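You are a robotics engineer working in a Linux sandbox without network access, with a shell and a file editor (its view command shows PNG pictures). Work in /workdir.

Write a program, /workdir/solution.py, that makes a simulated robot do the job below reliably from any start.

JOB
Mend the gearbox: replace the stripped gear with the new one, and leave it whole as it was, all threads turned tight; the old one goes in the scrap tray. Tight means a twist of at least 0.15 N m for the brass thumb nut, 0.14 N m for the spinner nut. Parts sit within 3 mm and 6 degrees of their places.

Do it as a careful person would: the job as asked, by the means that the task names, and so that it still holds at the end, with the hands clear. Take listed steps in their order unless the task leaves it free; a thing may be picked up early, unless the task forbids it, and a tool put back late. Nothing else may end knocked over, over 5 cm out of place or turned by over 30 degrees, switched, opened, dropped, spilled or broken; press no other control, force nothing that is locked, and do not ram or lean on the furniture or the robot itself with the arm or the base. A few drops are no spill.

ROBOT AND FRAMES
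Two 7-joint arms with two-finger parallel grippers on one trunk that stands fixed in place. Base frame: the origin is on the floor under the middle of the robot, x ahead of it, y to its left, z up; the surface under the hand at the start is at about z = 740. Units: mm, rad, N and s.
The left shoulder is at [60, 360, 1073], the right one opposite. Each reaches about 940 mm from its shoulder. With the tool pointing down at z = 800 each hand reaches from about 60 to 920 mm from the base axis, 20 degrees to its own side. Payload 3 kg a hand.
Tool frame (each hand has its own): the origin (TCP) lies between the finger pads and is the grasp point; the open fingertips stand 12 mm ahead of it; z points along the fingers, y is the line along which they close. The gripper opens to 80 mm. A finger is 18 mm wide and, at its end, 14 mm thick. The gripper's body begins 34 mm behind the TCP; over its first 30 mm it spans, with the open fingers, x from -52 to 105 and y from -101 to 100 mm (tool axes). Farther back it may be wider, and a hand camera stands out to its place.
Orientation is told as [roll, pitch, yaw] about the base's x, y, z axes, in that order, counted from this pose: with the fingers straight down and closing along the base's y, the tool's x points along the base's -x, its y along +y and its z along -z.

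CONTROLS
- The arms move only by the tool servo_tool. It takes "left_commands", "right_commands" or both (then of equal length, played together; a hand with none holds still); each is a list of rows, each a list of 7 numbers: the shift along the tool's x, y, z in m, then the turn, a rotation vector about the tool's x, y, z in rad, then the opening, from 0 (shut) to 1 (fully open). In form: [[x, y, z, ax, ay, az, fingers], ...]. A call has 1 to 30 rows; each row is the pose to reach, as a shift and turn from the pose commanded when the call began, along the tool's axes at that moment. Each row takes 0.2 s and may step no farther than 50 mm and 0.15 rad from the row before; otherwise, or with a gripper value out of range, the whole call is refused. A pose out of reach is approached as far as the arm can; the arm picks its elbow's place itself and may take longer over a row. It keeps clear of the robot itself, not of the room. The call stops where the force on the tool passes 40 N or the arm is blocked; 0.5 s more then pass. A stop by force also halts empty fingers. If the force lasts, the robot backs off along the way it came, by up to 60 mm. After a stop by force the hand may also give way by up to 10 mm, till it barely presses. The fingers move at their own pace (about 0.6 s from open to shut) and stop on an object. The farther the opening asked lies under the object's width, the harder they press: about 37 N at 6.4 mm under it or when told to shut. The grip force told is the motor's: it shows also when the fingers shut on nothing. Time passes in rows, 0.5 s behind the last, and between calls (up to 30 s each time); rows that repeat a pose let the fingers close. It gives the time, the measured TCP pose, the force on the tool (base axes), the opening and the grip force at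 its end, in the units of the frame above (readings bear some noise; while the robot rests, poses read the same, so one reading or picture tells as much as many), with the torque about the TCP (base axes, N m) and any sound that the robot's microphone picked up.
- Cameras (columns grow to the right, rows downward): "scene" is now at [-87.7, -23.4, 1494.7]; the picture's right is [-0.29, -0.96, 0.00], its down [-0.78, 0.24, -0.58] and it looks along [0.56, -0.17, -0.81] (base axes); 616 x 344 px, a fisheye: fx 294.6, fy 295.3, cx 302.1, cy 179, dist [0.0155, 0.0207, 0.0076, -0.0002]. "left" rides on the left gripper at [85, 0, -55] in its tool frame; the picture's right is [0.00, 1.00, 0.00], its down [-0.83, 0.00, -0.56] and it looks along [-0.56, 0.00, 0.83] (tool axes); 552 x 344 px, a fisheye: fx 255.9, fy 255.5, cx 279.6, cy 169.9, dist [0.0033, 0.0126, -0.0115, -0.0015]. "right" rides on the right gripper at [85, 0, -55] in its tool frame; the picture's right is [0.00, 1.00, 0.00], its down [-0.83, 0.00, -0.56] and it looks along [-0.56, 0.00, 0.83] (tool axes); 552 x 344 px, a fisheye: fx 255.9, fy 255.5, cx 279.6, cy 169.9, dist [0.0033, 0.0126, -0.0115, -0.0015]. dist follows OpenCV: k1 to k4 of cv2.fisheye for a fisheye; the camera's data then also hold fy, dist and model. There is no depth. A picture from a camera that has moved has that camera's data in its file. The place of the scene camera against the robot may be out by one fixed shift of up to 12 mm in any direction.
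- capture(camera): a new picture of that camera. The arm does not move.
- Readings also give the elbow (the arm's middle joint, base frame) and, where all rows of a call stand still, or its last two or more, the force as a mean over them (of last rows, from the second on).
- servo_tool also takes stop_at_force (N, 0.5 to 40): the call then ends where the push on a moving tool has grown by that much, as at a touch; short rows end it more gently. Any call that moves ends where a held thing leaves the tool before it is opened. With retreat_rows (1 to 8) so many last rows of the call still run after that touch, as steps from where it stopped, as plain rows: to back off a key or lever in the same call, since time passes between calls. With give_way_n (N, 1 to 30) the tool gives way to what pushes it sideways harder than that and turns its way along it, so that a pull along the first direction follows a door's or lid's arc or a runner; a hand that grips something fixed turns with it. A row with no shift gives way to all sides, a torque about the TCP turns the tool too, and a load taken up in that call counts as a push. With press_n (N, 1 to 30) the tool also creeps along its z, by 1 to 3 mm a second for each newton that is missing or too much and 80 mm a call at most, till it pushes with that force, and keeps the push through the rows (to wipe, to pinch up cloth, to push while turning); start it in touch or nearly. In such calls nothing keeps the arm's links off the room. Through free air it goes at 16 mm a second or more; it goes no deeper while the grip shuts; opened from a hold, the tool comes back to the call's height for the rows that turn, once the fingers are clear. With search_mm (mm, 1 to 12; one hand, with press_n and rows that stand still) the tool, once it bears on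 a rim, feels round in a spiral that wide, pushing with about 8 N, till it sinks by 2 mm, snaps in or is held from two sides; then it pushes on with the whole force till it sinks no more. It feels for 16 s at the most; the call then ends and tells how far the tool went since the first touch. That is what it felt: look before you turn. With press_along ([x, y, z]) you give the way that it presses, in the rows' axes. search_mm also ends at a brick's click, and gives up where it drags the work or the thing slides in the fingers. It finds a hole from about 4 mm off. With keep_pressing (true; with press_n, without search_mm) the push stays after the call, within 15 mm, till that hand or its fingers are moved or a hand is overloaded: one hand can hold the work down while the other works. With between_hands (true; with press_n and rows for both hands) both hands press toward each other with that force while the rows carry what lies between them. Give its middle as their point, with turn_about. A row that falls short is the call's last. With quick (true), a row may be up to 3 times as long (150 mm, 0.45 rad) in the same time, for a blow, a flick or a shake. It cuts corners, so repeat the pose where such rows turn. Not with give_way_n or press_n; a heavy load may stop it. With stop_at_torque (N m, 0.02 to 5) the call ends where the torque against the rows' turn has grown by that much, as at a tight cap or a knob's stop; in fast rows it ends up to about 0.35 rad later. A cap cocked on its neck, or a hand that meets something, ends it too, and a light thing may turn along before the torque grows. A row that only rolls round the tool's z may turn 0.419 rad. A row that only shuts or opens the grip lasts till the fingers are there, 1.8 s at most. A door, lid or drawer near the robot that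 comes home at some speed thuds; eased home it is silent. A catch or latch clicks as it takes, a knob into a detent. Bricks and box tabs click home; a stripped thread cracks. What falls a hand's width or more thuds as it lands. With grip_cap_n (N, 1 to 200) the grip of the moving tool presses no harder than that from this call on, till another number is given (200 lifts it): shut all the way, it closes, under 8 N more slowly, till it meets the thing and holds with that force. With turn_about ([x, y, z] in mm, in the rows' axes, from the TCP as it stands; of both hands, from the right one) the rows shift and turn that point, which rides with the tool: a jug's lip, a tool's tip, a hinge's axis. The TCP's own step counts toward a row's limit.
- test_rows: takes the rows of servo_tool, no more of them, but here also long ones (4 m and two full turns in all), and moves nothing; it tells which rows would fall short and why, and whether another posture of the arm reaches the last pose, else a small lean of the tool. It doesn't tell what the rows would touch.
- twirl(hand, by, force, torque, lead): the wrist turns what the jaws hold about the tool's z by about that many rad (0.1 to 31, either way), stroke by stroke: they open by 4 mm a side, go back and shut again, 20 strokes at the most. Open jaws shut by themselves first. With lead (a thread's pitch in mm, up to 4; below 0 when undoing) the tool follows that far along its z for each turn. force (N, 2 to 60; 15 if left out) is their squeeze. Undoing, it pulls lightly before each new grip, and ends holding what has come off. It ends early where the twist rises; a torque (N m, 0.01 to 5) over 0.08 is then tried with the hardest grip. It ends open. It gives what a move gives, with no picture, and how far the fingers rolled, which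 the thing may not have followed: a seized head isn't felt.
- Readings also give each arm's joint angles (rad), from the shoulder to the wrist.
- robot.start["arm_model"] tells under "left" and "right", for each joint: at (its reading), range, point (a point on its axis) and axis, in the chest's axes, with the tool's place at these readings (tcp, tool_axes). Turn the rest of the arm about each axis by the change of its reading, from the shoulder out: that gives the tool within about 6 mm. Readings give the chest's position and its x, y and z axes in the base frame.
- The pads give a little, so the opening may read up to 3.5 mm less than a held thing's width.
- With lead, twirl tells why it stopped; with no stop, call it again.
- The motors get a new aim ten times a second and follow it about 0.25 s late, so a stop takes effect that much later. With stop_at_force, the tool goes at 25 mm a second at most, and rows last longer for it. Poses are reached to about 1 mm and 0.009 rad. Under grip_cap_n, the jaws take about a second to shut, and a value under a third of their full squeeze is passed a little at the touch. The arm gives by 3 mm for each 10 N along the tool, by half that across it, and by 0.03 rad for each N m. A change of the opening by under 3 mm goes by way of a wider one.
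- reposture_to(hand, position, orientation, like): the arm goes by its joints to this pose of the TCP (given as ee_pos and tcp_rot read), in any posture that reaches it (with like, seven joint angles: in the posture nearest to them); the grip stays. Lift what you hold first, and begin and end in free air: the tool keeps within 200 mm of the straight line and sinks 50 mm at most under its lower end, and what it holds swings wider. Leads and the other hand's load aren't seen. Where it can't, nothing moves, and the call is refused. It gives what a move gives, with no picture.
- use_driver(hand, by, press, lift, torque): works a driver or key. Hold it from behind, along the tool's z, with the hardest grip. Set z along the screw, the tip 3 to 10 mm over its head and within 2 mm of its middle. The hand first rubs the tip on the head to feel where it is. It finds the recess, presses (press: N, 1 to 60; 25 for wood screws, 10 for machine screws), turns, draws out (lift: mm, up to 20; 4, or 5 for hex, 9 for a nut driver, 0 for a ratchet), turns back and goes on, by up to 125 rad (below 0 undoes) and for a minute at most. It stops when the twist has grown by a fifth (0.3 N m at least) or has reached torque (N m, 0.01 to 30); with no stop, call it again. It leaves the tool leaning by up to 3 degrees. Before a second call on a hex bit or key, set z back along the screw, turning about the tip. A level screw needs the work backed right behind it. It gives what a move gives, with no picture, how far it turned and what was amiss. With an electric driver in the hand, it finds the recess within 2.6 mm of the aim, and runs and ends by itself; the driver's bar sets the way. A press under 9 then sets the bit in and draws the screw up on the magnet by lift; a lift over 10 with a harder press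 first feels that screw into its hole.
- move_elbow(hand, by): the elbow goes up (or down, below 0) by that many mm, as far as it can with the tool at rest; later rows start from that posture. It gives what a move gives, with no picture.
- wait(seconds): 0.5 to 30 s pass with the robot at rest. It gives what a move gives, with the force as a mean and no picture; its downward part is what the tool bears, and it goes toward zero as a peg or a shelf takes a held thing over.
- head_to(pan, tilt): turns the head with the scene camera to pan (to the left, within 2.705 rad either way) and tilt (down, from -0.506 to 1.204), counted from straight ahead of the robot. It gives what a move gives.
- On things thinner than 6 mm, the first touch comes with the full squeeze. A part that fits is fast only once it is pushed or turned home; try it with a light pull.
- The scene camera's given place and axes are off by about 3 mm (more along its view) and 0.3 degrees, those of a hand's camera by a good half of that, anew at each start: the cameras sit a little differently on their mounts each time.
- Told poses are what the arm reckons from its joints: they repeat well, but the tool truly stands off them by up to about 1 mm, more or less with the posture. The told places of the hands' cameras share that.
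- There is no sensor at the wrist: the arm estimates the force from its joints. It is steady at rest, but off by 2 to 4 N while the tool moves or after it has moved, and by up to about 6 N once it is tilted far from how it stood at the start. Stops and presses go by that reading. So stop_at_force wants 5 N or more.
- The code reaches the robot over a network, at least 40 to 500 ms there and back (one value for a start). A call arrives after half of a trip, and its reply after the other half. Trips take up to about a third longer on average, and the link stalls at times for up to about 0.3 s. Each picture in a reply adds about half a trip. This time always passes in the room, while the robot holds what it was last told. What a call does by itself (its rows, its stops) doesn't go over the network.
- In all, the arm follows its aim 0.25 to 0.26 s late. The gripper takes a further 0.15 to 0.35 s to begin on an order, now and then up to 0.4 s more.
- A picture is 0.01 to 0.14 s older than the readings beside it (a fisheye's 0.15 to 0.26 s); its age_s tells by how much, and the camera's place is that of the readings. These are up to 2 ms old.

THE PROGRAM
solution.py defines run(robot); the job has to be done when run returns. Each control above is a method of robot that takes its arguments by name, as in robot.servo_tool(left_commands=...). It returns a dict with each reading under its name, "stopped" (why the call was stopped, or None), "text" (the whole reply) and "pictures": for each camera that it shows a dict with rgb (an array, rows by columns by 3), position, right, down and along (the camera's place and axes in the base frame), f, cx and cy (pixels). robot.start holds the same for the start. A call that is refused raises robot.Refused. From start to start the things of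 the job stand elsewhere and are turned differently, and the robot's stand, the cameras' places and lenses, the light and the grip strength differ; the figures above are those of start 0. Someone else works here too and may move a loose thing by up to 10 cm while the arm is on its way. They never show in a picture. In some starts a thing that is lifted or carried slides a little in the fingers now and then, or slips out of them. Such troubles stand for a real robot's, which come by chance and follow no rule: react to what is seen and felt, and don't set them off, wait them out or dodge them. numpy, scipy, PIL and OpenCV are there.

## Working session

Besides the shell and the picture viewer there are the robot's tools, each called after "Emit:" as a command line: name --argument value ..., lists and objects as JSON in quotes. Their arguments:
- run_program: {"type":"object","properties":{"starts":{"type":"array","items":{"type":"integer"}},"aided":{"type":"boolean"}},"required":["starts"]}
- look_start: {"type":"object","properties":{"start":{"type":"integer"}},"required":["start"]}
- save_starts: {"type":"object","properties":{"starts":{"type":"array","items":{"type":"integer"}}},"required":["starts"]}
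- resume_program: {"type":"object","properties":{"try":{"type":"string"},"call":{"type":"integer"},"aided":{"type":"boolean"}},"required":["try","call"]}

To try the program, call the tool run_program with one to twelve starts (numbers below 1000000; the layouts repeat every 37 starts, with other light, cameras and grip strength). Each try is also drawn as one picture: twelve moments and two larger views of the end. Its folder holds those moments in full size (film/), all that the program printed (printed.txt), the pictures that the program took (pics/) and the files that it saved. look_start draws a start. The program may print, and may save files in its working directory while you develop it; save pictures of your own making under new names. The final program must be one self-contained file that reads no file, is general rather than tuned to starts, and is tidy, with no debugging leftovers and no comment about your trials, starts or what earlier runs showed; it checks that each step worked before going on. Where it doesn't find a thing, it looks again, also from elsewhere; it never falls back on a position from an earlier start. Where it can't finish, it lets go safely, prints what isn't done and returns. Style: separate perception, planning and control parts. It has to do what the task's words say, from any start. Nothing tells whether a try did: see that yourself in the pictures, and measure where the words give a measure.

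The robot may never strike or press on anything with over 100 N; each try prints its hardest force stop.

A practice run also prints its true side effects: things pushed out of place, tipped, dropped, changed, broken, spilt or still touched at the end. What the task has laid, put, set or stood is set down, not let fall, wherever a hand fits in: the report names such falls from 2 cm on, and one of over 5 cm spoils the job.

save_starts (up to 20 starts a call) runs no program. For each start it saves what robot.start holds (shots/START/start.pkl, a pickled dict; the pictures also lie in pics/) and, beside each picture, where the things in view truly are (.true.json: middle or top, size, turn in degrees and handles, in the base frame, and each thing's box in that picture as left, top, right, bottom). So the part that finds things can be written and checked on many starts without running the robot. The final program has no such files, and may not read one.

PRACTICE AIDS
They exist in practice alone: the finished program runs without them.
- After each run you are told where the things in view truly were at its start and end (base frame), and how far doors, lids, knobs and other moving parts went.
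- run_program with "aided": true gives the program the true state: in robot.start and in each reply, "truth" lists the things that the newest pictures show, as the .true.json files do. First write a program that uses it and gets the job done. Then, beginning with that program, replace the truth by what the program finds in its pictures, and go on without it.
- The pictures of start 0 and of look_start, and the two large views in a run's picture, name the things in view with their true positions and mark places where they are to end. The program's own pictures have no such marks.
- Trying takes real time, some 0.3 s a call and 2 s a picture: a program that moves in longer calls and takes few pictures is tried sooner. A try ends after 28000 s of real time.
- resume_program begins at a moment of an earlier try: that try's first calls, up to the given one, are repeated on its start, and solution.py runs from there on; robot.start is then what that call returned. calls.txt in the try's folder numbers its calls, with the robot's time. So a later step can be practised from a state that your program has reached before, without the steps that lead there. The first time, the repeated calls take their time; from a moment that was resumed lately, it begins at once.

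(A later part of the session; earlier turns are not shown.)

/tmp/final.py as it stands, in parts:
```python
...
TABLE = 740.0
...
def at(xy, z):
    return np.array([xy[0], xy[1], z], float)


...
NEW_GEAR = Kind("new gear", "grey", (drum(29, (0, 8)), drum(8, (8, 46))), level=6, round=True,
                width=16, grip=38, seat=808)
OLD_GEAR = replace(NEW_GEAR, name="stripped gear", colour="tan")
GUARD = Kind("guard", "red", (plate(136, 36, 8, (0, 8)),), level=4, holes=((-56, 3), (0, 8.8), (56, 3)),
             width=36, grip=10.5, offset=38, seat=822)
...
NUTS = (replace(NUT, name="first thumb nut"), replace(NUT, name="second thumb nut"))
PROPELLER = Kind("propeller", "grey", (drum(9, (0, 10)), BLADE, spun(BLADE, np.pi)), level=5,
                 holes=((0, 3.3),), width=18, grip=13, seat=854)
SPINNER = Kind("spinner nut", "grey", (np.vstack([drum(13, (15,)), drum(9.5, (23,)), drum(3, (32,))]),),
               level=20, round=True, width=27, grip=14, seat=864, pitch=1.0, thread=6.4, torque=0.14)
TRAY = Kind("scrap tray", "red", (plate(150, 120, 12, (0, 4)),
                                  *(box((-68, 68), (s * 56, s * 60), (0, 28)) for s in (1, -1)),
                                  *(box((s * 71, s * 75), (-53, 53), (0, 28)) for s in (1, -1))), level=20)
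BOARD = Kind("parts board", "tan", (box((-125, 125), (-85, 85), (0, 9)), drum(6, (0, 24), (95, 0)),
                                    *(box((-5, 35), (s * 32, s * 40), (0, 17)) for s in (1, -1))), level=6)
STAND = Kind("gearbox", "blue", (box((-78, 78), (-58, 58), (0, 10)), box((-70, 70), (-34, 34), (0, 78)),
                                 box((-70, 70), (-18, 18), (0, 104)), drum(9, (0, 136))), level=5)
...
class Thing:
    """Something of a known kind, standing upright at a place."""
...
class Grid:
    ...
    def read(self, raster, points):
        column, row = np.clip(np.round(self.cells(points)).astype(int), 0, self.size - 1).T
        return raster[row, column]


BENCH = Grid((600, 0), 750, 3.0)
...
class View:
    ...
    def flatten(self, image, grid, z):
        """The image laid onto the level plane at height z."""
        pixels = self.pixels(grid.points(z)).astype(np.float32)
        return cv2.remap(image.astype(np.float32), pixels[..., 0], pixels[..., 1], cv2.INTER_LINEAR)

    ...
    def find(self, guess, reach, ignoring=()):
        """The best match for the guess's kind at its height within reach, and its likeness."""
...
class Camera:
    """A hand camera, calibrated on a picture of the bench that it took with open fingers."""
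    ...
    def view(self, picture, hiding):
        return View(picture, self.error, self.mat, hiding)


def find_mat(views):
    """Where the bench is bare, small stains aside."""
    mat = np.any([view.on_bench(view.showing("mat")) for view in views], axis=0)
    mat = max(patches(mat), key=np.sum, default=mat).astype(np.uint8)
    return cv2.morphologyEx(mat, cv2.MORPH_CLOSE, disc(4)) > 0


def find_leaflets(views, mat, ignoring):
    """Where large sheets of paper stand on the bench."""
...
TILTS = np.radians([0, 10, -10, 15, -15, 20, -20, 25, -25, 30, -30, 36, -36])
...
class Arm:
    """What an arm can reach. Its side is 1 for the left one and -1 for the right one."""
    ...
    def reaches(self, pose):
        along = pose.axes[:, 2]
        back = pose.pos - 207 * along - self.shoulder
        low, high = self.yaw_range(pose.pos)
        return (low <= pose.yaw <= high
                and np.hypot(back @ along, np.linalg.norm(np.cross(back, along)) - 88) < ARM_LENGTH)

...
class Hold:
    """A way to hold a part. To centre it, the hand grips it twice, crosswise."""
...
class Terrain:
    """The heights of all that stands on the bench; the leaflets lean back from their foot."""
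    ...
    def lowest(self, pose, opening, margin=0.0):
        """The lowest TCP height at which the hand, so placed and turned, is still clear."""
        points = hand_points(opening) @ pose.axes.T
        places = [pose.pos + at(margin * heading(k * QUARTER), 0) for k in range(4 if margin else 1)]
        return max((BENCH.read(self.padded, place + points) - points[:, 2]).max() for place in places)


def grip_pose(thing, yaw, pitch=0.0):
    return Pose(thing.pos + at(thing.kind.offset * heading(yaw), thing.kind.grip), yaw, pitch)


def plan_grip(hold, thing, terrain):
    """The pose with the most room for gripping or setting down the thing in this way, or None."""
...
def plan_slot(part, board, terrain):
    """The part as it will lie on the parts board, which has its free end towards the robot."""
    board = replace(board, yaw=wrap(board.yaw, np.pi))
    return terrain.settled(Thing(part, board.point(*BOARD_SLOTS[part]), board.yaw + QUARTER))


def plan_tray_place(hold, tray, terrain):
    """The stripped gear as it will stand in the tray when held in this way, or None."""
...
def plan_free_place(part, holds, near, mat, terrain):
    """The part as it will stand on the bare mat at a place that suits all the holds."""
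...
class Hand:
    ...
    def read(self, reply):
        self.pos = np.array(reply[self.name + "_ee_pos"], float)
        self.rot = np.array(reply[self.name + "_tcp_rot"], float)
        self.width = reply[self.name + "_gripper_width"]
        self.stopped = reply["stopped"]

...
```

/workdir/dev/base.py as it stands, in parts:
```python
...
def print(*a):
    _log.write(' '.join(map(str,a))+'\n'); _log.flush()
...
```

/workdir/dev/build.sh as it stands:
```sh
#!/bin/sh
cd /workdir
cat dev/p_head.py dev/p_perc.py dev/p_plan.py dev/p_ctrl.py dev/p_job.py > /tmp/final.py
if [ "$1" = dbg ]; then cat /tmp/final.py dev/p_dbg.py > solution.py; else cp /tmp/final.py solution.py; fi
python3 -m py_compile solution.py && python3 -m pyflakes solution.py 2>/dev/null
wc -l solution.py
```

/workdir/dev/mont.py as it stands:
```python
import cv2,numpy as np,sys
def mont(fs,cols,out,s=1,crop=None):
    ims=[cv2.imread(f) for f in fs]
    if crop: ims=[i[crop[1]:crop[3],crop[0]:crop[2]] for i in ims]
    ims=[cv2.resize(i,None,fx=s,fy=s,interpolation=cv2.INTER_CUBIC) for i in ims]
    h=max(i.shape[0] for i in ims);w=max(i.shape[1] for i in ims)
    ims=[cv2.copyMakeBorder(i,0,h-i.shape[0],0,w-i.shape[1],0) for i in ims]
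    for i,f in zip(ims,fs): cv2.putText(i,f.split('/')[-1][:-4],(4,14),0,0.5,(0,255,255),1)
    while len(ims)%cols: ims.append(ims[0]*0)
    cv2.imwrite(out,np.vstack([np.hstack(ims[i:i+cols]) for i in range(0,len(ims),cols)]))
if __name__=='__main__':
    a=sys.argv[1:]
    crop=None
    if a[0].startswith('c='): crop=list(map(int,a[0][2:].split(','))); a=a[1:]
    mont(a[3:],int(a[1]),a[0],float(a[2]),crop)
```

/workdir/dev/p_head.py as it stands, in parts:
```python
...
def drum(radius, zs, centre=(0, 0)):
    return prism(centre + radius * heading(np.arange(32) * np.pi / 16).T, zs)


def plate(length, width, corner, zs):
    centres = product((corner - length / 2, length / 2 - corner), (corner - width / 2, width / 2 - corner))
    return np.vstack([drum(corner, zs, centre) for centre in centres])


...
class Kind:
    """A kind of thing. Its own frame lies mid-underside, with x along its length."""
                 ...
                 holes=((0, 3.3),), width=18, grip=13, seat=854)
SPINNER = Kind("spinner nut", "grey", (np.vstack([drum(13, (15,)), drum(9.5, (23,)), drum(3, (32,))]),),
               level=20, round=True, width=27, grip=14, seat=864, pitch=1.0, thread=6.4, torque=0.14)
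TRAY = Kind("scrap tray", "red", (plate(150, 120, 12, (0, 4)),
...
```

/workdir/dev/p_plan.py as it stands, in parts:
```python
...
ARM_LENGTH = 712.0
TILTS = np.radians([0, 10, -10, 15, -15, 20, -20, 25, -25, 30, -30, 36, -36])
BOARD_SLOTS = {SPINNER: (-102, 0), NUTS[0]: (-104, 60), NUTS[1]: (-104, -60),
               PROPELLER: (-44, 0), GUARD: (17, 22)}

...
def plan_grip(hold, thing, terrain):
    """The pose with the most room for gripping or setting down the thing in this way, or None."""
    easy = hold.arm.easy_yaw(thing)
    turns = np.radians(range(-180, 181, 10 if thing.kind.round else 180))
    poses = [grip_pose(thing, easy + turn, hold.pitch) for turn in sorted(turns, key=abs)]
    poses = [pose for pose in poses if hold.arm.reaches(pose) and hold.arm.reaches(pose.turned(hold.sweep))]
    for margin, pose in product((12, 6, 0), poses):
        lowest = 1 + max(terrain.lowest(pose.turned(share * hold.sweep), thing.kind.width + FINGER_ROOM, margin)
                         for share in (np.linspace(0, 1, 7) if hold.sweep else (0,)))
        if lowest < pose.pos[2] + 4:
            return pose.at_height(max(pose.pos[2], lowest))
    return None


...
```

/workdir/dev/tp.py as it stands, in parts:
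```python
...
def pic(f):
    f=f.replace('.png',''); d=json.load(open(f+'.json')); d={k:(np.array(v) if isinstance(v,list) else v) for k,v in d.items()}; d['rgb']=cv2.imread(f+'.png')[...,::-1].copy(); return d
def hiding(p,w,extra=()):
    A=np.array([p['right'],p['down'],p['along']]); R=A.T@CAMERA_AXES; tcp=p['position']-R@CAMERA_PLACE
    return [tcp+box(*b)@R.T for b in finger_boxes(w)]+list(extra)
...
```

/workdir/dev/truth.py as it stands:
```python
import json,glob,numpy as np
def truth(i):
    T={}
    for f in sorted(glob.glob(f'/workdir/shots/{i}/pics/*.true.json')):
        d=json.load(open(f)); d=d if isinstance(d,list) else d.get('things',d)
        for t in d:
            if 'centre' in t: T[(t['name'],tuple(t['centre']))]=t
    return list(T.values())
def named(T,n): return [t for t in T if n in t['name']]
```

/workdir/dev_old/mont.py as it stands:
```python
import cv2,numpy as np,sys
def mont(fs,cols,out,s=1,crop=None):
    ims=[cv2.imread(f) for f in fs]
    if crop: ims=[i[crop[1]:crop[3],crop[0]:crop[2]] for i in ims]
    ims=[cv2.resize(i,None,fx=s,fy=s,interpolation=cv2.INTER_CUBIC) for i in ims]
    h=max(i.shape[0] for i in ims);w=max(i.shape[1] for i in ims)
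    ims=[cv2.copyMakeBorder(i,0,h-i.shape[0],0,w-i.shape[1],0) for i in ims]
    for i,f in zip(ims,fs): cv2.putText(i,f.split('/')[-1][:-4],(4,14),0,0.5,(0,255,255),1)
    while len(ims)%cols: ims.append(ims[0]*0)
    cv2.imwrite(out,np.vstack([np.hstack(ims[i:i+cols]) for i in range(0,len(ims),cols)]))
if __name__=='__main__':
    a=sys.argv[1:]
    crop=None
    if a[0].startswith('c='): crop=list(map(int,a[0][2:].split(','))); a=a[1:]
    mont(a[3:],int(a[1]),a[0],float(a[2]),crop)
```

```bash
cd /workdir; cat > /tmp/t4.py <<'E'
exec(open('/workdir/dev/tp.py').read())
from multiprocessing import Pool
cv2.setNumThreads(1)
L,R=Arm(1,(60,360,1073)),Arm(-1,(60,-360,1073))
def f(i):
    T=truth(i); V=[]; out=[]; t0=time.time()
    for h in('left','right'):
        p=pic(f'shots/{i}/pics/000_{h}'); V.append(Camera(p,80).view(p,hiding(p,80)))
    found={}; sc=[]
    for kind in (TRAY, GUARD, NEW_GEAR, BOARD):
        guess = Thing(kind, np.array([700, 0, GUARD.seat if kind is GUARD else TABLE], float))
        s,t=max((v.find(guess,750,found.values()) for v in V),key=lambda m:m[0]); found[kind]=t; sc.append(round(s,2))
    g=found.pop(GUARD); things={**found,STAND:Thing(STAND,at(g.pos,TABLE),g.yaw)}
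    mat=find_mat(V); leaf=find_leaflets(V,mat,things.values()); t1=time.time()
    ter=lambda w=None: Terrain([t for k,t in things.items() if k is not w],leaf)
    holds=[Hold(a,p) for p in TILTS for a in (L,R)]
    nm=lambda h: None if h is None else ('L' if h.arm is L else 'R')+'%d'%round(np.degrees(h.pitch))+'c'*h.centred
    tw=ter(NEW_GEAR); hold=next((h for h in [Hold(L,centred=True)]+holds if plan_grip(h,things[NEW_GEAR],tw)),None); t2=time.time()
    t_=ter(); wanted=[h for h in holds if plan_tray_place(h,things[TRAY],t_)]; t3=time.time()
    extra=[]
    if hold and nm(hold)!='L0c':
        th=plan_free_place(NEW_GEAR,[hold,Hold(L,centred=True)],things[NEW_GEAR].pos,mat,tw); extra.append(('via',th.pos[:2]))
    if wanted and 'L0' not in map(nm,wanted):
        th=plan_free_place(OLD_GEAR,[Hold(L),wanted[0]],things[STAND].pos,mat,t_); extra.append(('oldvia',th.pos[:2]))
    t4=time.time()
    ok=[]
    for part in STRIP:
        slot=plan_slot(part,things[BOARD],ter()); ok.append('%d%s'%(slot.pos[2]-740,'+' if plan_grip(Hold(L),slot,ter()) else '-')); things[part]=slot
    for part in STRIP[::-1]:
        ok.append('+' if plan_grip(Hold(L,centred=part.round),things[part],ter(part)) else '-'); del things[part]
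    s=f"{i} {sc} gb{things[STAND].pos[:2].round()} gear{things[NEW_GEAR].pos[:2].round()} {nm(hold)} tray{things[TRAY].pos[:2].round()} {[nm(h) for h in wanted][:3]} {extra} {' '.join(ok)} t {t1-t0:.1f} {t2-t1:.1f} {t3-t2:.1f} {t4-t3:.1f}"
    im=np.dstack([V[0].flatten(V[0].picture['rgb'][...,k],BENCH,TABLE) for k in (2,1,0)]).astype(np.uint8)
    for m,c in((mat,(0,255,0)),(leaf,(0,0,255))): cv2.drawContours(im,cv2.findContours(m.astype(np.uint8),cv2.RETR_LIST,1)[0],-1,c,1)
    im=np.ascontiguousarray(im[110:,200:].transpose(1,0,2)[::-1,::-1]); im=cv2.resize(im,None,fx=.77,fy=.77,interpolation=cv2.INTER_AREA); cv2.putText(im,str(i),(4,14),0,0.5,(0,255,255),1)
    return s,im
STRIP=(SPINNER, PROPELLER, *NUTS, GUARD)
Rr=Pool(2).map(f,range(27)); ims=[r[1] for r in Rr]
for r in Rr: print(r[0])
while len(ims)%6: ims.append(ims[0]*0)
cv2.imwrite('v/a.png',np.vstack([np.hstack(ims[i:i+6]) for i in range(0,len(ims),6)]))
E
time python3 /tmp/t4.py
```

```text
0 [0.99, 0.74, 1.0, 1.0] gb[746. 102.] gear[607.  89.] L0c tray[ 702. -137.] ['L0', 'R0', 'L10'] [] 9+ 9- 9+ 9+ 17+ + + + - + t 4.2 0.1 0.1 0.0
1 [0.94, 0.86, 1.0, 0.99] gb[746. 247.] gear[669. 100.] L0 tray[809.  -6.] ['L10', 'R10', 'L-10'] [('via', array([645.,  15.])), ('oldvia', array([615., 240.]))] 9+ 9- 9+ 9+ 17+ + + + - + t 3.9 0.2 0.1 0.0
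2 [0.92, 0.82, 1.0, 1.0] gb[746. 299.] gear[645. 245.] L0 tray[809.  46.] ['L0', 'L10', 'L-10'] [('via', array([600., 165.]))] 9+ 9- 9+ 9+ 17+ + + + - + t 3.9 0.1 0.1 0.0
3 [0.94, 0.77, 1.0, 0.99] gb[747.  99.] gear[647. 175.] L0 tray[ 810. -156.] ['R0', 'R10', 'R-10'] [('via', array([600.,  90.])), ('oldvia', array([615.,  75.]))] 9+ 9- 9+ 9+ 17+ + + + - + t 3.7 0.1 0.2 0.1
4 [0.92, 0.74, 1.0, 0.99] gb[747. 201.] gear[684. -98.] L0c tray[808. -56.] ['R0', 'R10', 'R-10'] [('oldvia', array([615., 150.]))] 9+ 9- 9+ 9+ 17+ + + + - + t 4.1 0.0 0.1 0.0
5 [0.95, 0.75, 1.0, 1.0] gb[748.  99.] gear[618.  11.] L0c tray[ 812. -156.] ['R0', 'R10', 'R-10'] [('oldvia', array([615., 105.]))] 9+ 9- 9+ 9+ 17+ + + + - + t 4.0 0.1 0.2 0.0
6 [0.96, 0.81, 1.0, 1.0] gb[748. 151.] gear[601. -21.] L0c tray[734. -67.] ['L0', 'R0', 'L10'] [] 9+ 9- 9+ 9+ 17+ + + + - + t 3.9 0.0 0.1 0.0
7 [0.92, 0.78, 1.0, 0.99] gb[745. 144.] gear[624.  93.] L0c tray[ 808. -105.] ['R0', 'R10', 'R-10'] [('oldvia', array([690.,   0.]))] 9+ 9- 9+ 9+ 17+ + + + - + t 3.7 0.1 0.2 0.0
8 [0.97, 0.81, 0.94, 1.0] gb[747. 144.] gear[857.  79.] None tray[715. -88.] ['L0', 'R0', 'L10'] [] 9+ 9- 9+ 9+ 17+ + + + - + t 3.8 0.1 0.1 0.0
9 [0.97, 0.76, 1.0, 0.99] gb[745.  94.] gear[639. 214.] L0c tray[ 746. -104.] ['R0', 'L10', 'R10'] [('oldvia', array([615.,  90.]))] 9+ 9- 9+ 9+ 17+ + + + - + t 3.7 0.0 0.1 0.0
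10 [0.97, 0.84, 1.0, 0.99] gb[744. 247.] gear[761. -36.] R0 tray[628. 121.] ['L0', 'R0', 'L10'] [('via', array([675., -75.]))] 9+ 9- 9+ 9+ 17+ + + + - + t 3.6 0.0 0.1 0.0
11 [0.96, 0.8, 1.0, 0.99] gb[745. 201.] gear[616. 183.] L0c tray[810. -54.] ['R0', 'R10', 'R-10'] [('oldvia', array([690.,  60.]))] 9+ 9- 9+ 9+ 17+ + + + - + t 3.6 0.1 0.1 0.0
12 [0.91, 0.8, 1.0, 0.99] gb[794.  93.] gear[ 683. -160.] R0 tray[ 859. -157.] ['R10', 'R-10', 'R15'] [('via', array([690., -60.])), ('oldvia', array([660.,  90.]))] 9+ 9- 9+ 9+ 17+ + + + - + t 3.6 0.0 0.2 0.2
13 [0.97, 0.86, 1.0, 0.99] gb[795.  94.] gear[654.  17.] L0c tray[ 703. -192.] ['R0', 'L10', 'R10'] [('oldvia', array([645., 120.]))] 9+ 9- 9+ 9+ 17+ + + + - + t 3.6 0.1 0.1 0.0
14 [0.9, 0.82, 1.0, 1.0] gb[746. 146.] gear[647. -52.] L0c tray[ 808. -108.] ['R0', 'R10', 'R-10'] [('oldvia', array([615., 150.]))] 9+ 9- 9+ 9+ 17+ + + + - + t 3.5 0.0 0.1 0.0
15 [0.9, 0.79, 1.0, 0.99] gb[749. 248.] gear[657.  -5.] L0c tray[815. -13.] ['L10', 'R10', 'L-10'] [('oldvia', array([615., 255.]))] 9+ 9- 9+ 9+ 17+ + + + - + t 3.5 0.0 0.1 0.0
16 [0.92, 0.81, 1.0, 1.0] gb[747.  98.] gear[650. -36.] L0 tray[ 814. -155.] ['R0', 'R10', 'R-10'] [('via', array([600.,  45.])), ('oldvia', array([615., 105.]))] 9+ 9- 9+ 9+ 17+ + + + - + t 3.6 0.1 0.2 0.1
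17 [0.9, 0.8, 1.0, 0.99] gb[793. 194.] gear[642.  32.] L0c tray[857. -57.] ['R15', 'R-15', 'R20'] [('oldvia', array([645., 120.]))] 9+ 9- 9+ 9+ 17+ + + + - + t 3.6 0.0 0.2 0.2
18 [0.93, 0.8, 1.0, 0.99] gb[744. 152.] gear[600.  36.] L0c tray[740. -51.] ['L0', 'R0', 'L10'] [] 9+ 9- 9+ 9+ 17+ + + + - + t 3.7 0.0 0.1 0.0
19 [0.95, 0.78, 1.0, 0.99] gb[747.  99.] gear[672. 213.] L0 tray[ 813. -156.] ['R0', 'R10', 'R-10'] [('via', array([600., 150.])), ('oldvia', array([615., 105.]))] 9+ 9- 9+ 9+ 17+ + + + - + t 3.7 0.1 0.2 0.1
20 [0.94, 0.8, 1.0, 0.98] gb[744. 201.] gear[616. -60.] L0c tray[809. -56.] ['R0', 'R10', 'R-10'] [('oldvia', array([615., 150.]))] 9+ 9- 9+ 9+ 17+ + + + - + t 3.6 0.0 0.1 0.0
21 [0.9, 0.82, 1.0, 0.99] gb[743.  97.] gear[685. -51.] L0 tray[ 806. -155.] ['R0', 'R10', 'R-10'] [('via', array([615.,  15.])), ('oldvia', array([615.,  90.]))] 9+ 9- 9+ 9+ 17+ + + + - + t 3.8 0.1 0.2 0.1
22 [0.95, 0.77, 1.0, 0.99] gb[744. 252.] gear[637. 166.] L0c tray[811.  -6.] ['L10', 'R10', 'L-10'] [('oldvia', array([615., 270.]))] 9+ 9- 9+ 9+ 17+ + + + - + t 3.7 0.1 0.1 0.0
23 [0.92, 0.8, 1.0, 0.99] gb[794. 200.] gear[740.  15.] L0c tray[856. -58.] ['R15', 'R-15', 'R20'] [('oldvia', array([660., 105.]))] 9+ 9- 9+ 9+ 17+ + + + - + t 3.7 0.1 0.2 0.1
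24 [0.92, 0.8, 1.0, 0.99] gb[748. 193.] gear[668.  83.] L0 tray[811. -57.] ['R0', 'R10', 'R-10'] [('via', array([600., 150.])), ('oldvia', array([600., 165.]))] 9+ 9- 9+ 9+ 17+ + + + - + t 3.4 0.1 0.1 0.1
25 [0.99, 0.78, 1.0, 1.0] gb[748. 149.] gear[621. -73.] L0c tray[786. -31.] ['R0', 'L10', 'R10'] [('oldvia', array([615., 150.]))] 9+ 9- 9+ 9+ 17+ + + + - + t 3.8 0.0 0.2 0.0
26 [0.92, 0.85, 1.0, 0.99] gb[796. 147.] gear[686.  56.] L0 tray[ 864. -103.] ['R10', 'R-10', 'R15'] [('via', array([660., -30.])), ('oldvia', array([705., -45.]))] 9+ 9- 9+ 9+ 17+ + + + - + t 3.9 0.2 0.3 0.2
real	1m5.687s
user	1m51.331s
sys	0m5.071s
```

View /workdir/v/a.png

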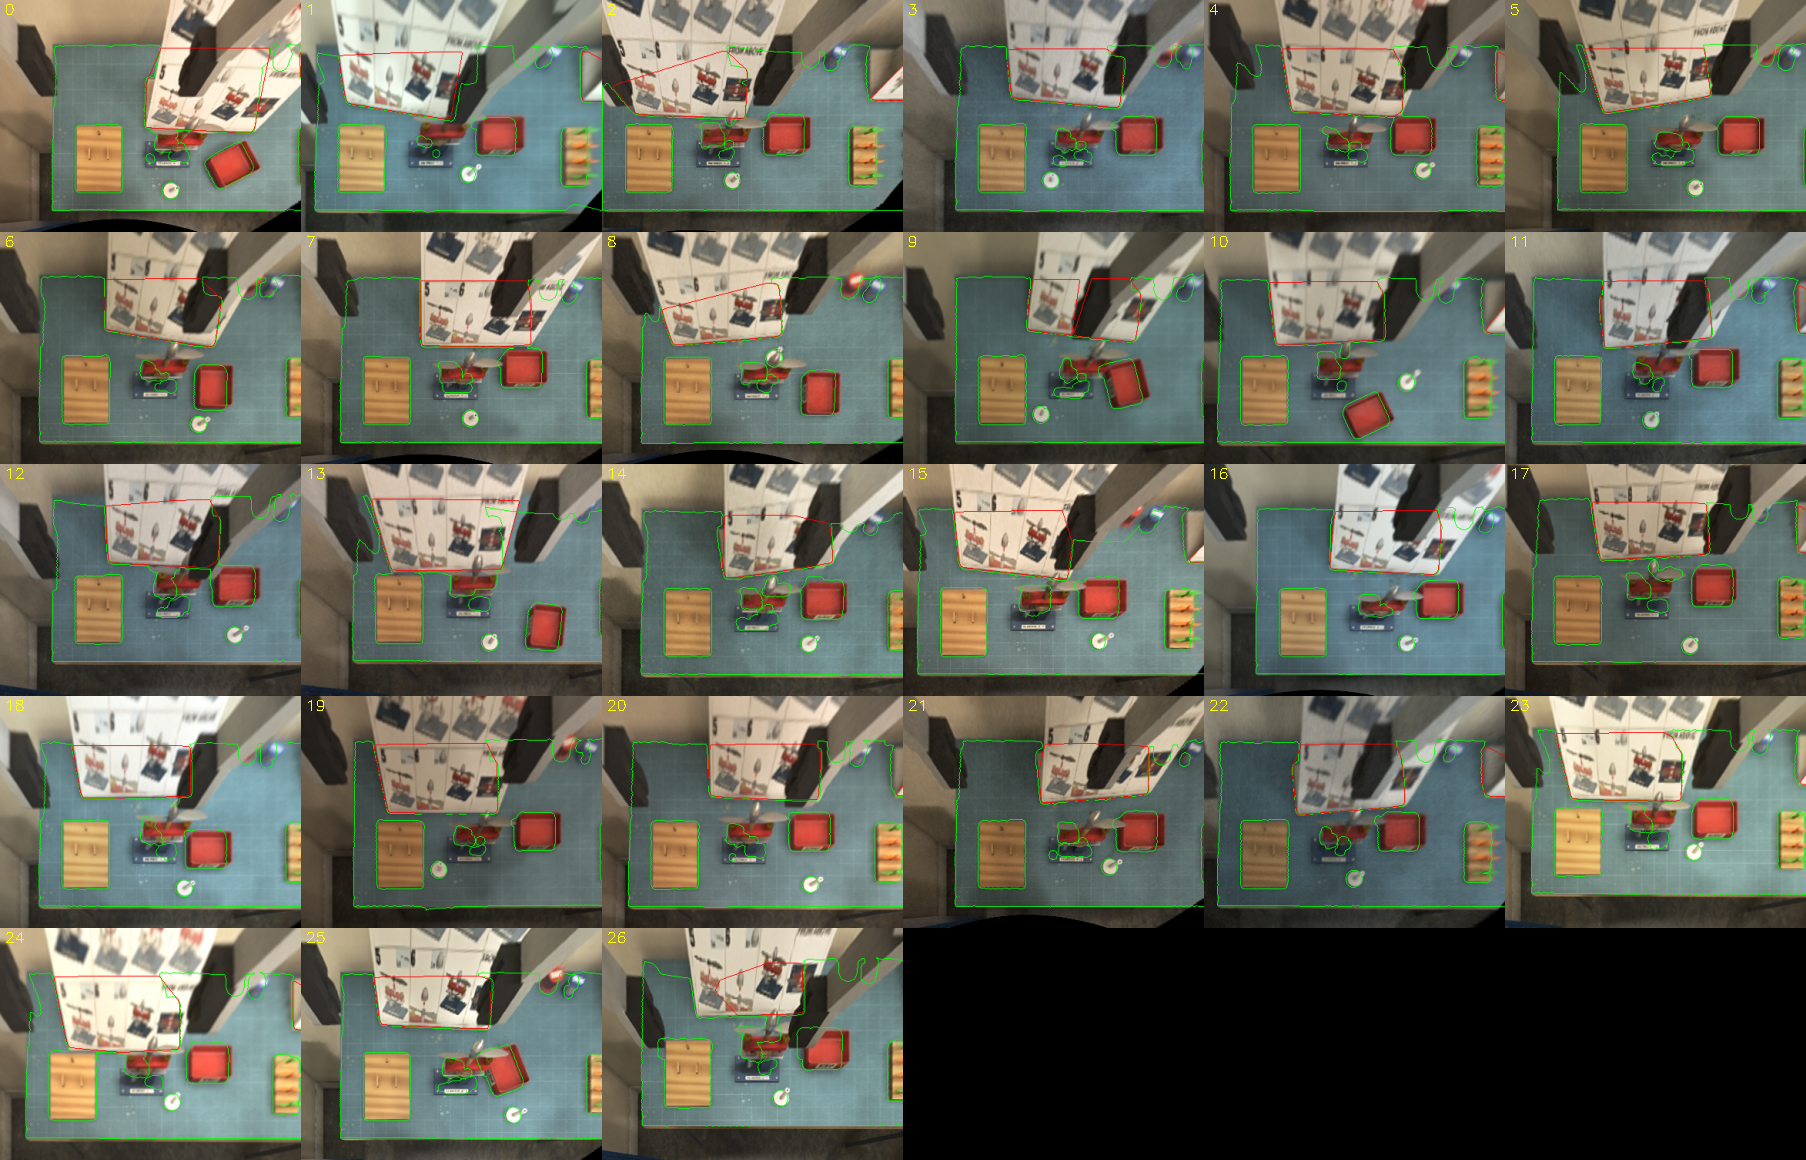

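```bash
cd /workdir; cat > /tmp/t5.py <<'E'
exec(open('/workdir/dev/tp.py').read())
L,R=Arm(1,(60,360,1073)),Arm(-1,(60,-360,1073))
i=8
T=truth(i); V=[]
for t in T: print(t['name'],t['centre'],t.get('size'),t.get('yaw'))
for h in('left','right'):
    p=pic(f'shots/{i}/pics/000_{h}'); V.append(Camera(p,80).view(p,hiding(p,80)))
found={}
for kind in (TRAY, GUARD, NEW_GEAR, BOARD):
    guess = Thing(kind, np.array([700, 0, GUARD.seat if kind is GUARD else TABLE], float))
    s,t=max((v.find(guess,750,found.values()) for v in V),key=lambda m:m[0]); found[kind]=t
g=found.pop(GUARD); things={**found,STAND:Thing(STAND,at(g.pos,TABLE),g.yaw)}
mat=find_mat(V); leaf=find_leaflets(V,mat,things.values())
ter=Terrain([t for k,t in things.items() if k is not NEW_GEAR],leaf); ter2=Terrain([t for k,t in things.items() if k is not NEW_GEAR],leaf*0)
th=things[NEW_GEAR]
print('leaf foot',[ (y,BENCH.corner[0]+3*np.argmax(leaf[int((y-BENCH.corner[1])/3)])) for y in range(0,250,30)])
for arm in(L,R):
  for pitch in np.radians([15,-15,20,-20,25,-25,30,-30,36,-36,45,-45]):
    o=[]
    for yaw in np.radians(range(-220,181,10)):
        p=grip_pose(th,yaw,pitch)
        if arm.reaches(p): o.append((round(ter.lowest(p,30)),round(ter2.lowest(p,30)),round(np.degrees(yaw))))
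    print(arm.side,round(np.degrees(pitch)),sorted(o)[:5])
E
python3 /tmp/t5.py; python3 dev/mont.py v/a.png 2 1.5 shots/8/pics/000_scene.png shots/8/pics/000_left.png shots/8/pics/000_right.png
```

```text
new gear [858.0, 82.0, 763.0] [58.0, 58.0, 46.0] 103.0
gear guard [750.0, 150.0, 826.0] [136.0, 36.0, 8.0] -90.0
slow flyer propeller [750.0, 150.0, 859.0] [200.0, 32.0, 10.0] -90.0
brass thumb nut [750.0, 206.0, 837.0] [23.0, 23.0, 14.0] -90.0
brass thumb nut [750.0, 94.0, 837.0] [23.0, 23.0, 14.0] -90.0
spinner nut [750.0, 150.0, 880.0] [27.0, 27.0, 32.0] -90.0
stripped gear [750.0, 150.0, 831.0] [58.0, 58.0, 46.0] -90.0
drive parts board [730.0, 415.0, 752.0] [170.0, 250.0, 24.0] -90.0
scrap tray [715.0, -86.0, 754.0] [150.0, 120.0, 28.0] 179.0
leaf foot [(0, np.float64(-150.0)), (30, np.float64(-150.0)), (60, np.float64(948.0)), (90, np.float64(942.0)), (120, np.float64(939.0)), (150, np.float64(936.0)), (180, np.float64(933.0)), (210, np.float64(933.0)), (240, np.float64(930.0))]
1 15 []
1 -15 []
1 20 [(781, 781, -190), (781, 781, -180), (795, 795, -170), (801, 801, -200)]
1 -20 [(847, 847, -10), (847, 847, 0), (847, 847, 10), (872, 872, -30), (879, 879, -40)]
1 25 [(794, 794, -190), (794, 794, -180), (807, 807, -200), (807, 807, -170), (811, 811, -160)]
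1 -25 [(831, 831, -60), (847, 847, 20), (857, 857, -50), (857, 857, -10), (857, 857, 0)]
1 30 [(807, 807, -190), (813, 813, -200), (813, 813, -170), (816, 816, -180), (823, 823, -160)]
1 -30 [(840, 840, -60), (850, 850, 30), (855, 855, 20), (866, 866, -50), (866, 866, -10)]
1 36 [(820, 820, -200), (823, 823, -170), (826, 826, -190), (833, 833, -180), (837, 837, -160)]
1 -36 [(831, 831, -70), (852, 852, -60), (855, 855, 30), (865, 865, 20), (878, 878, -50)]
1 45 [(838, 838, -170), (843, 843, -200), (849, 849, -190), (854, 854, -180), (854, 854, -160)]
1 -45 [(838, 838, -70), (868, 868, -60), (870, 870, 30), (884, 884, -50), (884, 884, 20)]
-1 15 []
-1 -15 []
-1 20 []
-1 -20 []
-1 25 []
-1 -25 []
-1 30 []
-1 -30 []
-1 36 []
-1 -36 []
-1 45 []
-1 -45 []
```

View /workdir/v/a.png

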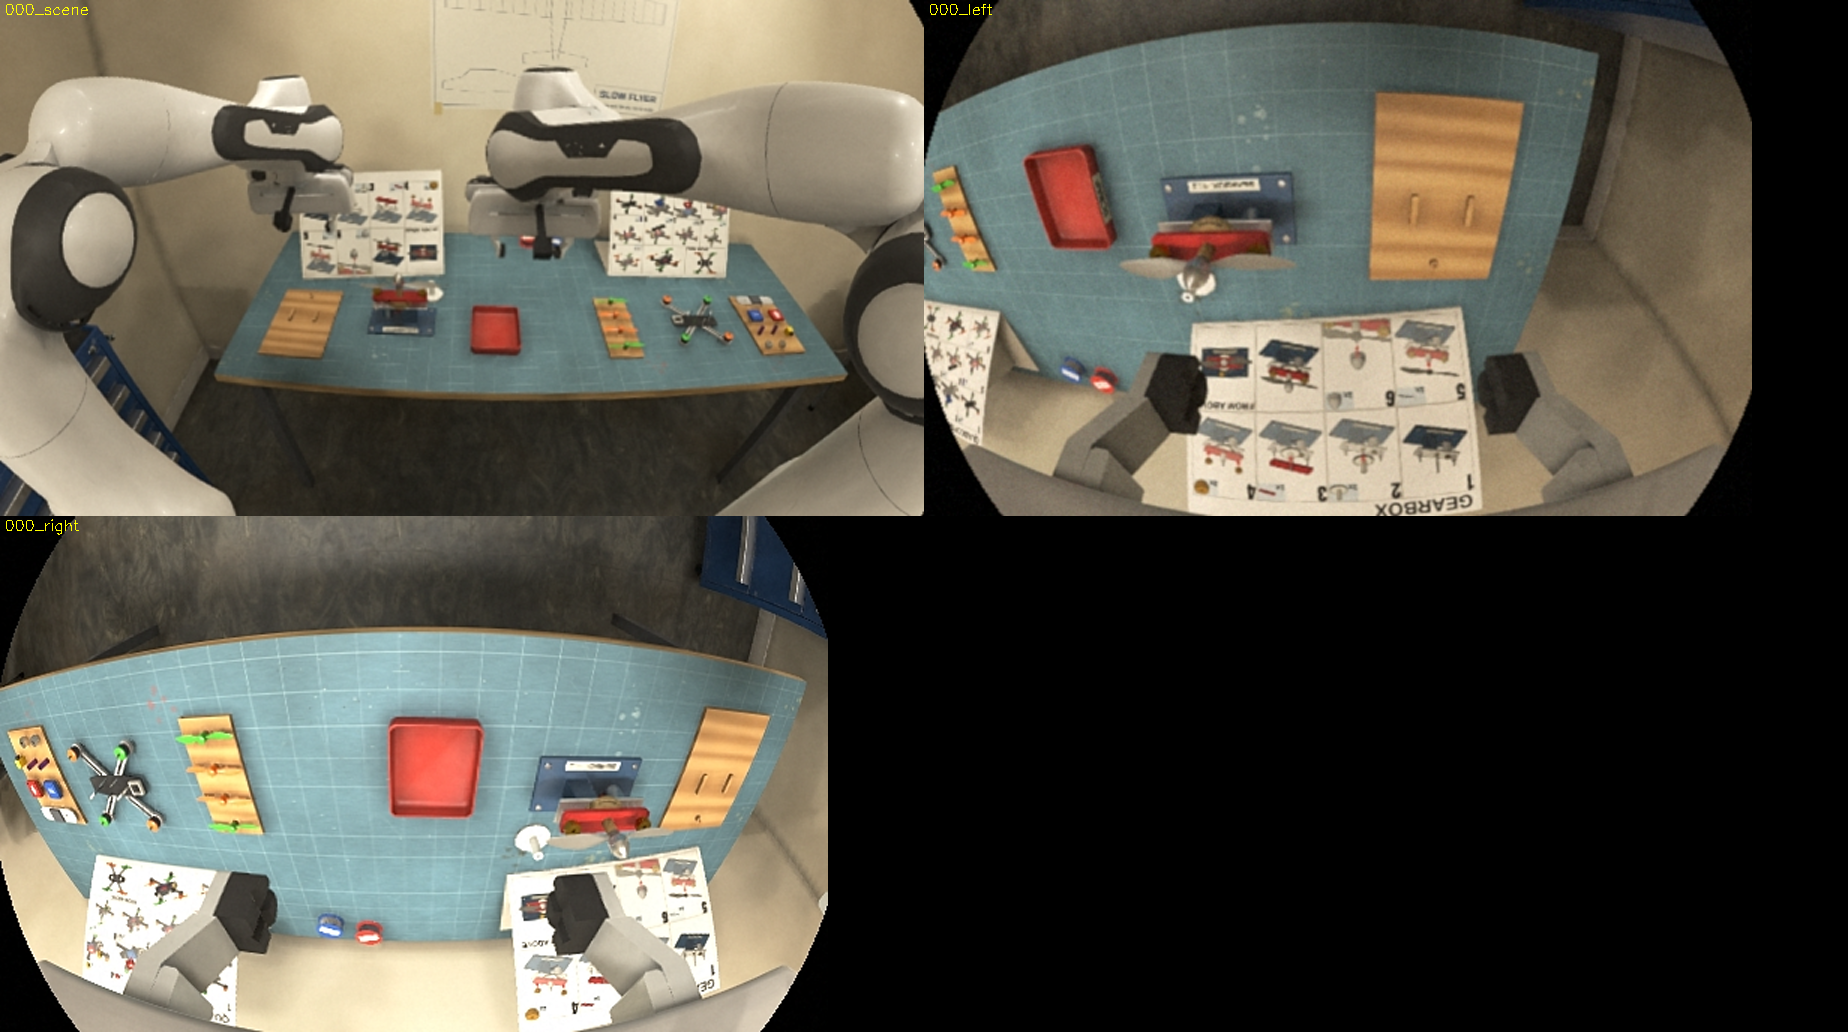

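```bash
cd /workdir; python3 - <<'E'
import re
def sub(f,a,b,n=1):
    s=open(f).read(); assert s.count(a)>=1,(f,a); open(f,'w').write(s.replace(a,b) if n==0 else s.replace(a,b,n))
sub('dev/p_head.py','''SPINNER = Kind("spinner nut", "grey", (np.vstack([drum(13, (15,)), drum(9.5, (23,)), drum(3, (32,))]),),
''','''SPINNER = Kind("spinner nut", "grey", (cone((13, 15), (9.5, 23)), cone((9.5, 23), (3, 32))),
''')
sub('dev/p_head.py','''def plate(''','''def cone(*rings):
    return np.vstack([drum(radius, (z,)) for radius, z in rings])


def plate(''')
sub('dev/p_plan.py','TILTS = np.radians([0, 10, -10, 15, -15, 20, -20, 25, -25, 30, -30, 36, -36])','TILTS = np.radians([0] + [sign * tilt for tilt in (10, 14, 17, 20, 25, 30, 36) for sign in (1, -1)])')
sub('dev/p_plan.py','PROPELLER: (-44, 0)','PROPELLER: (-40, 0)')
sub('dev/p_plan.py','if lowest < pose.pos[2] + 4:','if lowest < pose.pos[2] + 5:')
E
python3 /tmp/t4.py | cut -c1-200 | sed -n '1,3p;9p;13p;18p'
```

```text
0 [0.99, 0.74, 1.0, 1.0] gb[746. 102.] gear[607.  89.] L0c tray[ 702. -137.] ['L0', 'R0', 'L10'] [] 9+ 9+ 9+ 9+ 17+ + + + + + t 3.1 0.1 0.1 0.0
1 [0.94, 0.86, 1.0, 0.99] gb[746. 247.] gear[669. 100.] L0 tray[809.  -6.] ['L10', 'R10', 'L-10'] [('via', array([645.,  15.])), ('oldvia', array([615., 240.]))] 9+ 9+ 9+ 9+ 17+ + + + + + t 3.1 0.1 0.
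2 [0.92, 0.82, 1.0, 1.0] gb[746. 299.] gear[645. 245.] L0 tray[809.  46.] ['L0', 'L10', 'L-10'] [('via', array([600., 165.]))] 9+ 9+ 9+ 9+ 17+ + + + + + t 3.0 0.1 0.1 0.0
8 [0.97, 0.81, 0.94, 1.0] gb[747. 144.] gear[857.  79.] L20 tray[715. -88.] ['L0', 'R0', 'L10'] [('via', array([615.,  75.]))] 9+ 9+ 9+ 9+ 17+ + + + + + t 3.2 0.0 0.1 0.1
12 [0.91, 0.8, 1.0, 0.99] gb[794.  93.] gear[ 683. -160.] R0 tray[ 859. -157.] ['R10', 'R-10', 'R14'] [('via', array([690., -60.])), ('oldvia', array([660.,  90.]))] 9+ 9+ 9+ 9+ 17+ + + + + + t 3.0 0.
17 [0.9, 0.8, 1.0, 0.99] gb[793. 194.] gear[642.  32.] L0c tray[857. -57.] ['R14', 'R-14', 'R17'] [('oldvia', array([645., 120.]))] 9+ 9+ 9+ 9+ 17+ + + + + + t 3.9 0.0 0.3 0.2
```

```bash
cd /workdir; dev/build.sh dbg
```

```text
1296 solution.py
```

Emit:
run_program --starts '[0,5,8,12]' --aided true

```text
start 0: the program ran to its end; ended at 869 s after 390 calls; force stops 0; side effects: none; picture: runs/014_start0/film.png
truly, at the start (base frame, mm): new gear middle [609.0, 88.0, 763.0], turned 159.0 degrees; gear guard middle [750.0, 100.0, 826.0], turned -90.0 degrees; slow flyer propeller middle [750.0, 100.0, 859.0], turned -90.0 degrees; brass thumb nut middle [750.0, 156.0, 837.0], turned -90.0 degrees; brass thumb nut middle [750.0, 44.0, 837.0], turned -90.0 degrees; spinner nut middle [750.0, 100.0, 880.0], turned -90.0 degrees; stripped gear middle [750.0, 100.0, 831.0], turned -90.0 degrees; scrap tray top [703.0, -136.0, 744.0], turned 118.0 degrees; drive parts board middle [730.0, 365.0, 752.0], turned -90.0 degrees; scrap tray middle [703.0, -136.0, 754.0], turned 118.0 degrees
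truly, at the end (base frame, mm): new gear middle [750.0, 100.0, 831.0], turned -177.0 degrees; gear guard middle [750.0, 99.0, 826.0], turned -90.0 degrees; slow flyer propeller middle [750.0, 100.0, 859.0], turned -90.0 degrees; brass thumb nut middle [750.0, 156.0, 837.0], turned 129.0 degrees; brass thumb nut middle [750.0, 44.0, 837.0], turned 123.0 degrees; spinner nut middle [750.0, 100.0, 881.0], turned 161.0 degrees; stripped gear middle [691.0, -114.0, 767.0], turned -106.0 degrees; scrap tray top [703.0, -136.0, 744.0], turned 118.0 degrees; quad propeller middle [656.0, -460.0, 763.0], turned -90.0 degrees; quad propeller middle [712.0, -460.0, 763.0], turned -90.0 degrees
The gearbox is mended and the stripped gear is in the scrap tray.

start 5: the program ran to its end; ended at 926 s after 410 calls; force stops 0; side effects: none; picture: runs/014_start5/film.png
truly, at the start (base frame, mm): new gear middle [618.0, 12.0, 763.0], turned -116.0 degrees; gear guard middle [750.0, 100.0, 826.0], turned -90.0 degrees; slow flyer propeller middle [750.0, 100.0, 859.0], turned -90.0 degrees; brass thumb nut middle [750.0, 156.0, 837.0], turned -90.0 degrees; brass thumb nut middle [750.0, 44.0, 837.0], turned -90.0 degrees; spinner nut middle [750.0, 100.0, 880.0], turned -90.0 degrees; stripped gear middle [750.0, 100.0, 831.0], turned -90.0 degrees; scrap tray top [810.0, -155.0, 744.0], turned -90.0 degrees; drive parts board middle [730.0, 365.0, 752.0], turned -90.0 degrees; scrap tray middle [810.0, -155.0, 754.0], turned -90.0 degrees
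truly, at the end (base frame, mm): new gear middle [750.0, 99.0, 831.0], turned -94.0 degrees; gear guard middle [750.0, 100.0, 826.0], turned -90.0 degrees; slow flyer propeller middle [750.0, 100.0, 859.0], turned -90.0 degrees; brass thumb nut middle [750.0, 156.0, 837.0], turned -167.0 degrees; brass thumb nut middle [750.0, 44.0, 837.0], turned 128.0 degrees; spinner nut middle [750.0, 100.0, 881.0], turned 176.0 degrees; stripped gear middle [810.0, -155.0, 767.0], turned -117.0 degrees; scrap tray top [810.0, -155.0, 744.0], turned -90.0 degrees; quad propeller middle [656.0, -460.0, 763.0], turned -90.0 degrees; quad propeller middle [712.0, -460.0, 763.0], turned -90.0 degrees
The gearbox is mended and the stripped gear is in the scrap tray.

start 8: the program ran to its end; ended at 236 s after 103 calls; force stops 0; side effects: none; picture: runs/014_start8/film.png
truly, at the start (base frame, mm): new gear middle [858.0, 82.0, 763.0], turned 103.0 degrees; gear guard middle [750.0, 150.0, 826.0], turned -90.0 degrees; slow flyer propeller middle [750.0, 150.0, 859.0], turned -90.0 degrees; brass thumb nut middle [750.0, 206.0, 837.0], turned -90.0 degrees; brass thumb nut middle [750.0, 94.0, 837.0], turned -90.0 degrees; spinner nut middle [750.0, 150.0, 880.0], turned -90.0 degrees; stripped gear middle [750.0, 150.0, 831.0], turned -90.0 degrees; scrap tray top [715.0, -86.0, 744.0], turned 179.0 degrees; drive parts board middle [730.0, 415.0, 752.0], turned -90.0 degrees; scrap tray middle [715.0, -86.0, 754.0], turned 179.0 degrees
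truly, at the end (base frame, mm): new gear middle [858.0, 82.0, 763.0], turned 103.0 degrees; gear guard middle [750.0, 150.0, 826.0], turned -90.0 degrees; slow flyer propeller middle [689.0, 419.0, 754.0], turned -90.0 degrees; brass thumb nut middle [626.0, 476.0, 756.0], turned 44.0 degrees; brass thumb nut middle [750.0, 94.0, 837.0], turned -90.0 degrees; spinner nut middle [629.0, 416.0, 765.0], turned 8.0 degrees; stripped gear middle [750.0, 150.0, 831.0], turned -90.0 degrees; scrap tray top [715.0, -86.0, 744.0], turned 179.0 degrees; quad propeller middle [656.0, -410.0, 763.0], turned -90.0 degrees; quad propeller middle [712.0, -410.0, 763.0], turned -90.0 degrees
Stopped: row 1 steps farther than a row can; nothing moved.
Not done: take off the first thumb nut; take off the second thumb nut; take off the guard; put the stripped gear in the scrap tray; fit the new gear; fit the guard; fit the first thumb nut; fit the second thumb nut; fit the propeller; fit the spinner nut; see that the stripped gear is still in the scrap tray.

start 12: the program ran to its end; ended at 752 s after 356 calls; force stops 0; side effects: none; picture: runs/014_start12/film.png
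truly, at the start (base frame, mm): new gear middle [683.0, -158.0, 763.0], turned -82.0 degrees; gear guard middle [800.0, 100.0, 826.0], turned -90.0 degrees; slow flyer propeller middle [800.0, 100.0, 859.0], turned -90.0 degrees; brass thumb nut middle [800.0, 156.0, 837.0], turned -90.0 degrees; brass thumb nut middle [800.0, 44.0, 837.0], turned -90.0 degrees; spinner nut middle [800.0, 100.0, 880.0], turned -90.0 degrees; stripped gear middle [800.0, 100.0, 831.0], turned -90.0 degrees; scrap tray top [860.0, -155.0, 744.0], turned -90.0 degrees
truly, at the end (base frame, mm): new gear middle [800.0, 100.0, 831.0], turned 23.0 degrees; gear guard middle [800.0, 99.0, 826.0], turned -90.0 degrees; slow flyer propeller middle [740.0, 365.0, 754.0], turned -91.0 degrees; brass thumb nut middle [800.0, 156.0, 841.0], turned -98.0 degrees; brass thumb nut middle [676.0, 304.0, 756.0], turned -41.0 degrees; spinner nut middle [679.0, 366.0, 765.0], turned 5.0 degrees; stripped gear middle [848.0, -155.0, 767.0], turned 43.0 degrees; scrap tray top [860.0, -155.0, 744.0], turned -90.0 degrees; quad propeller middle [706.0, -460.0, 763.0], turned -90.0 degrees
the new gear does not sit on its seat; trying again
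Stopped: the rows must be a list of 1 to 30 entries.
Not done: fit the first thumb nut; fit the second thumb nut; fit the propeller; fit the spinner nut; see that the stripped gear is still in the scrap tray.
```

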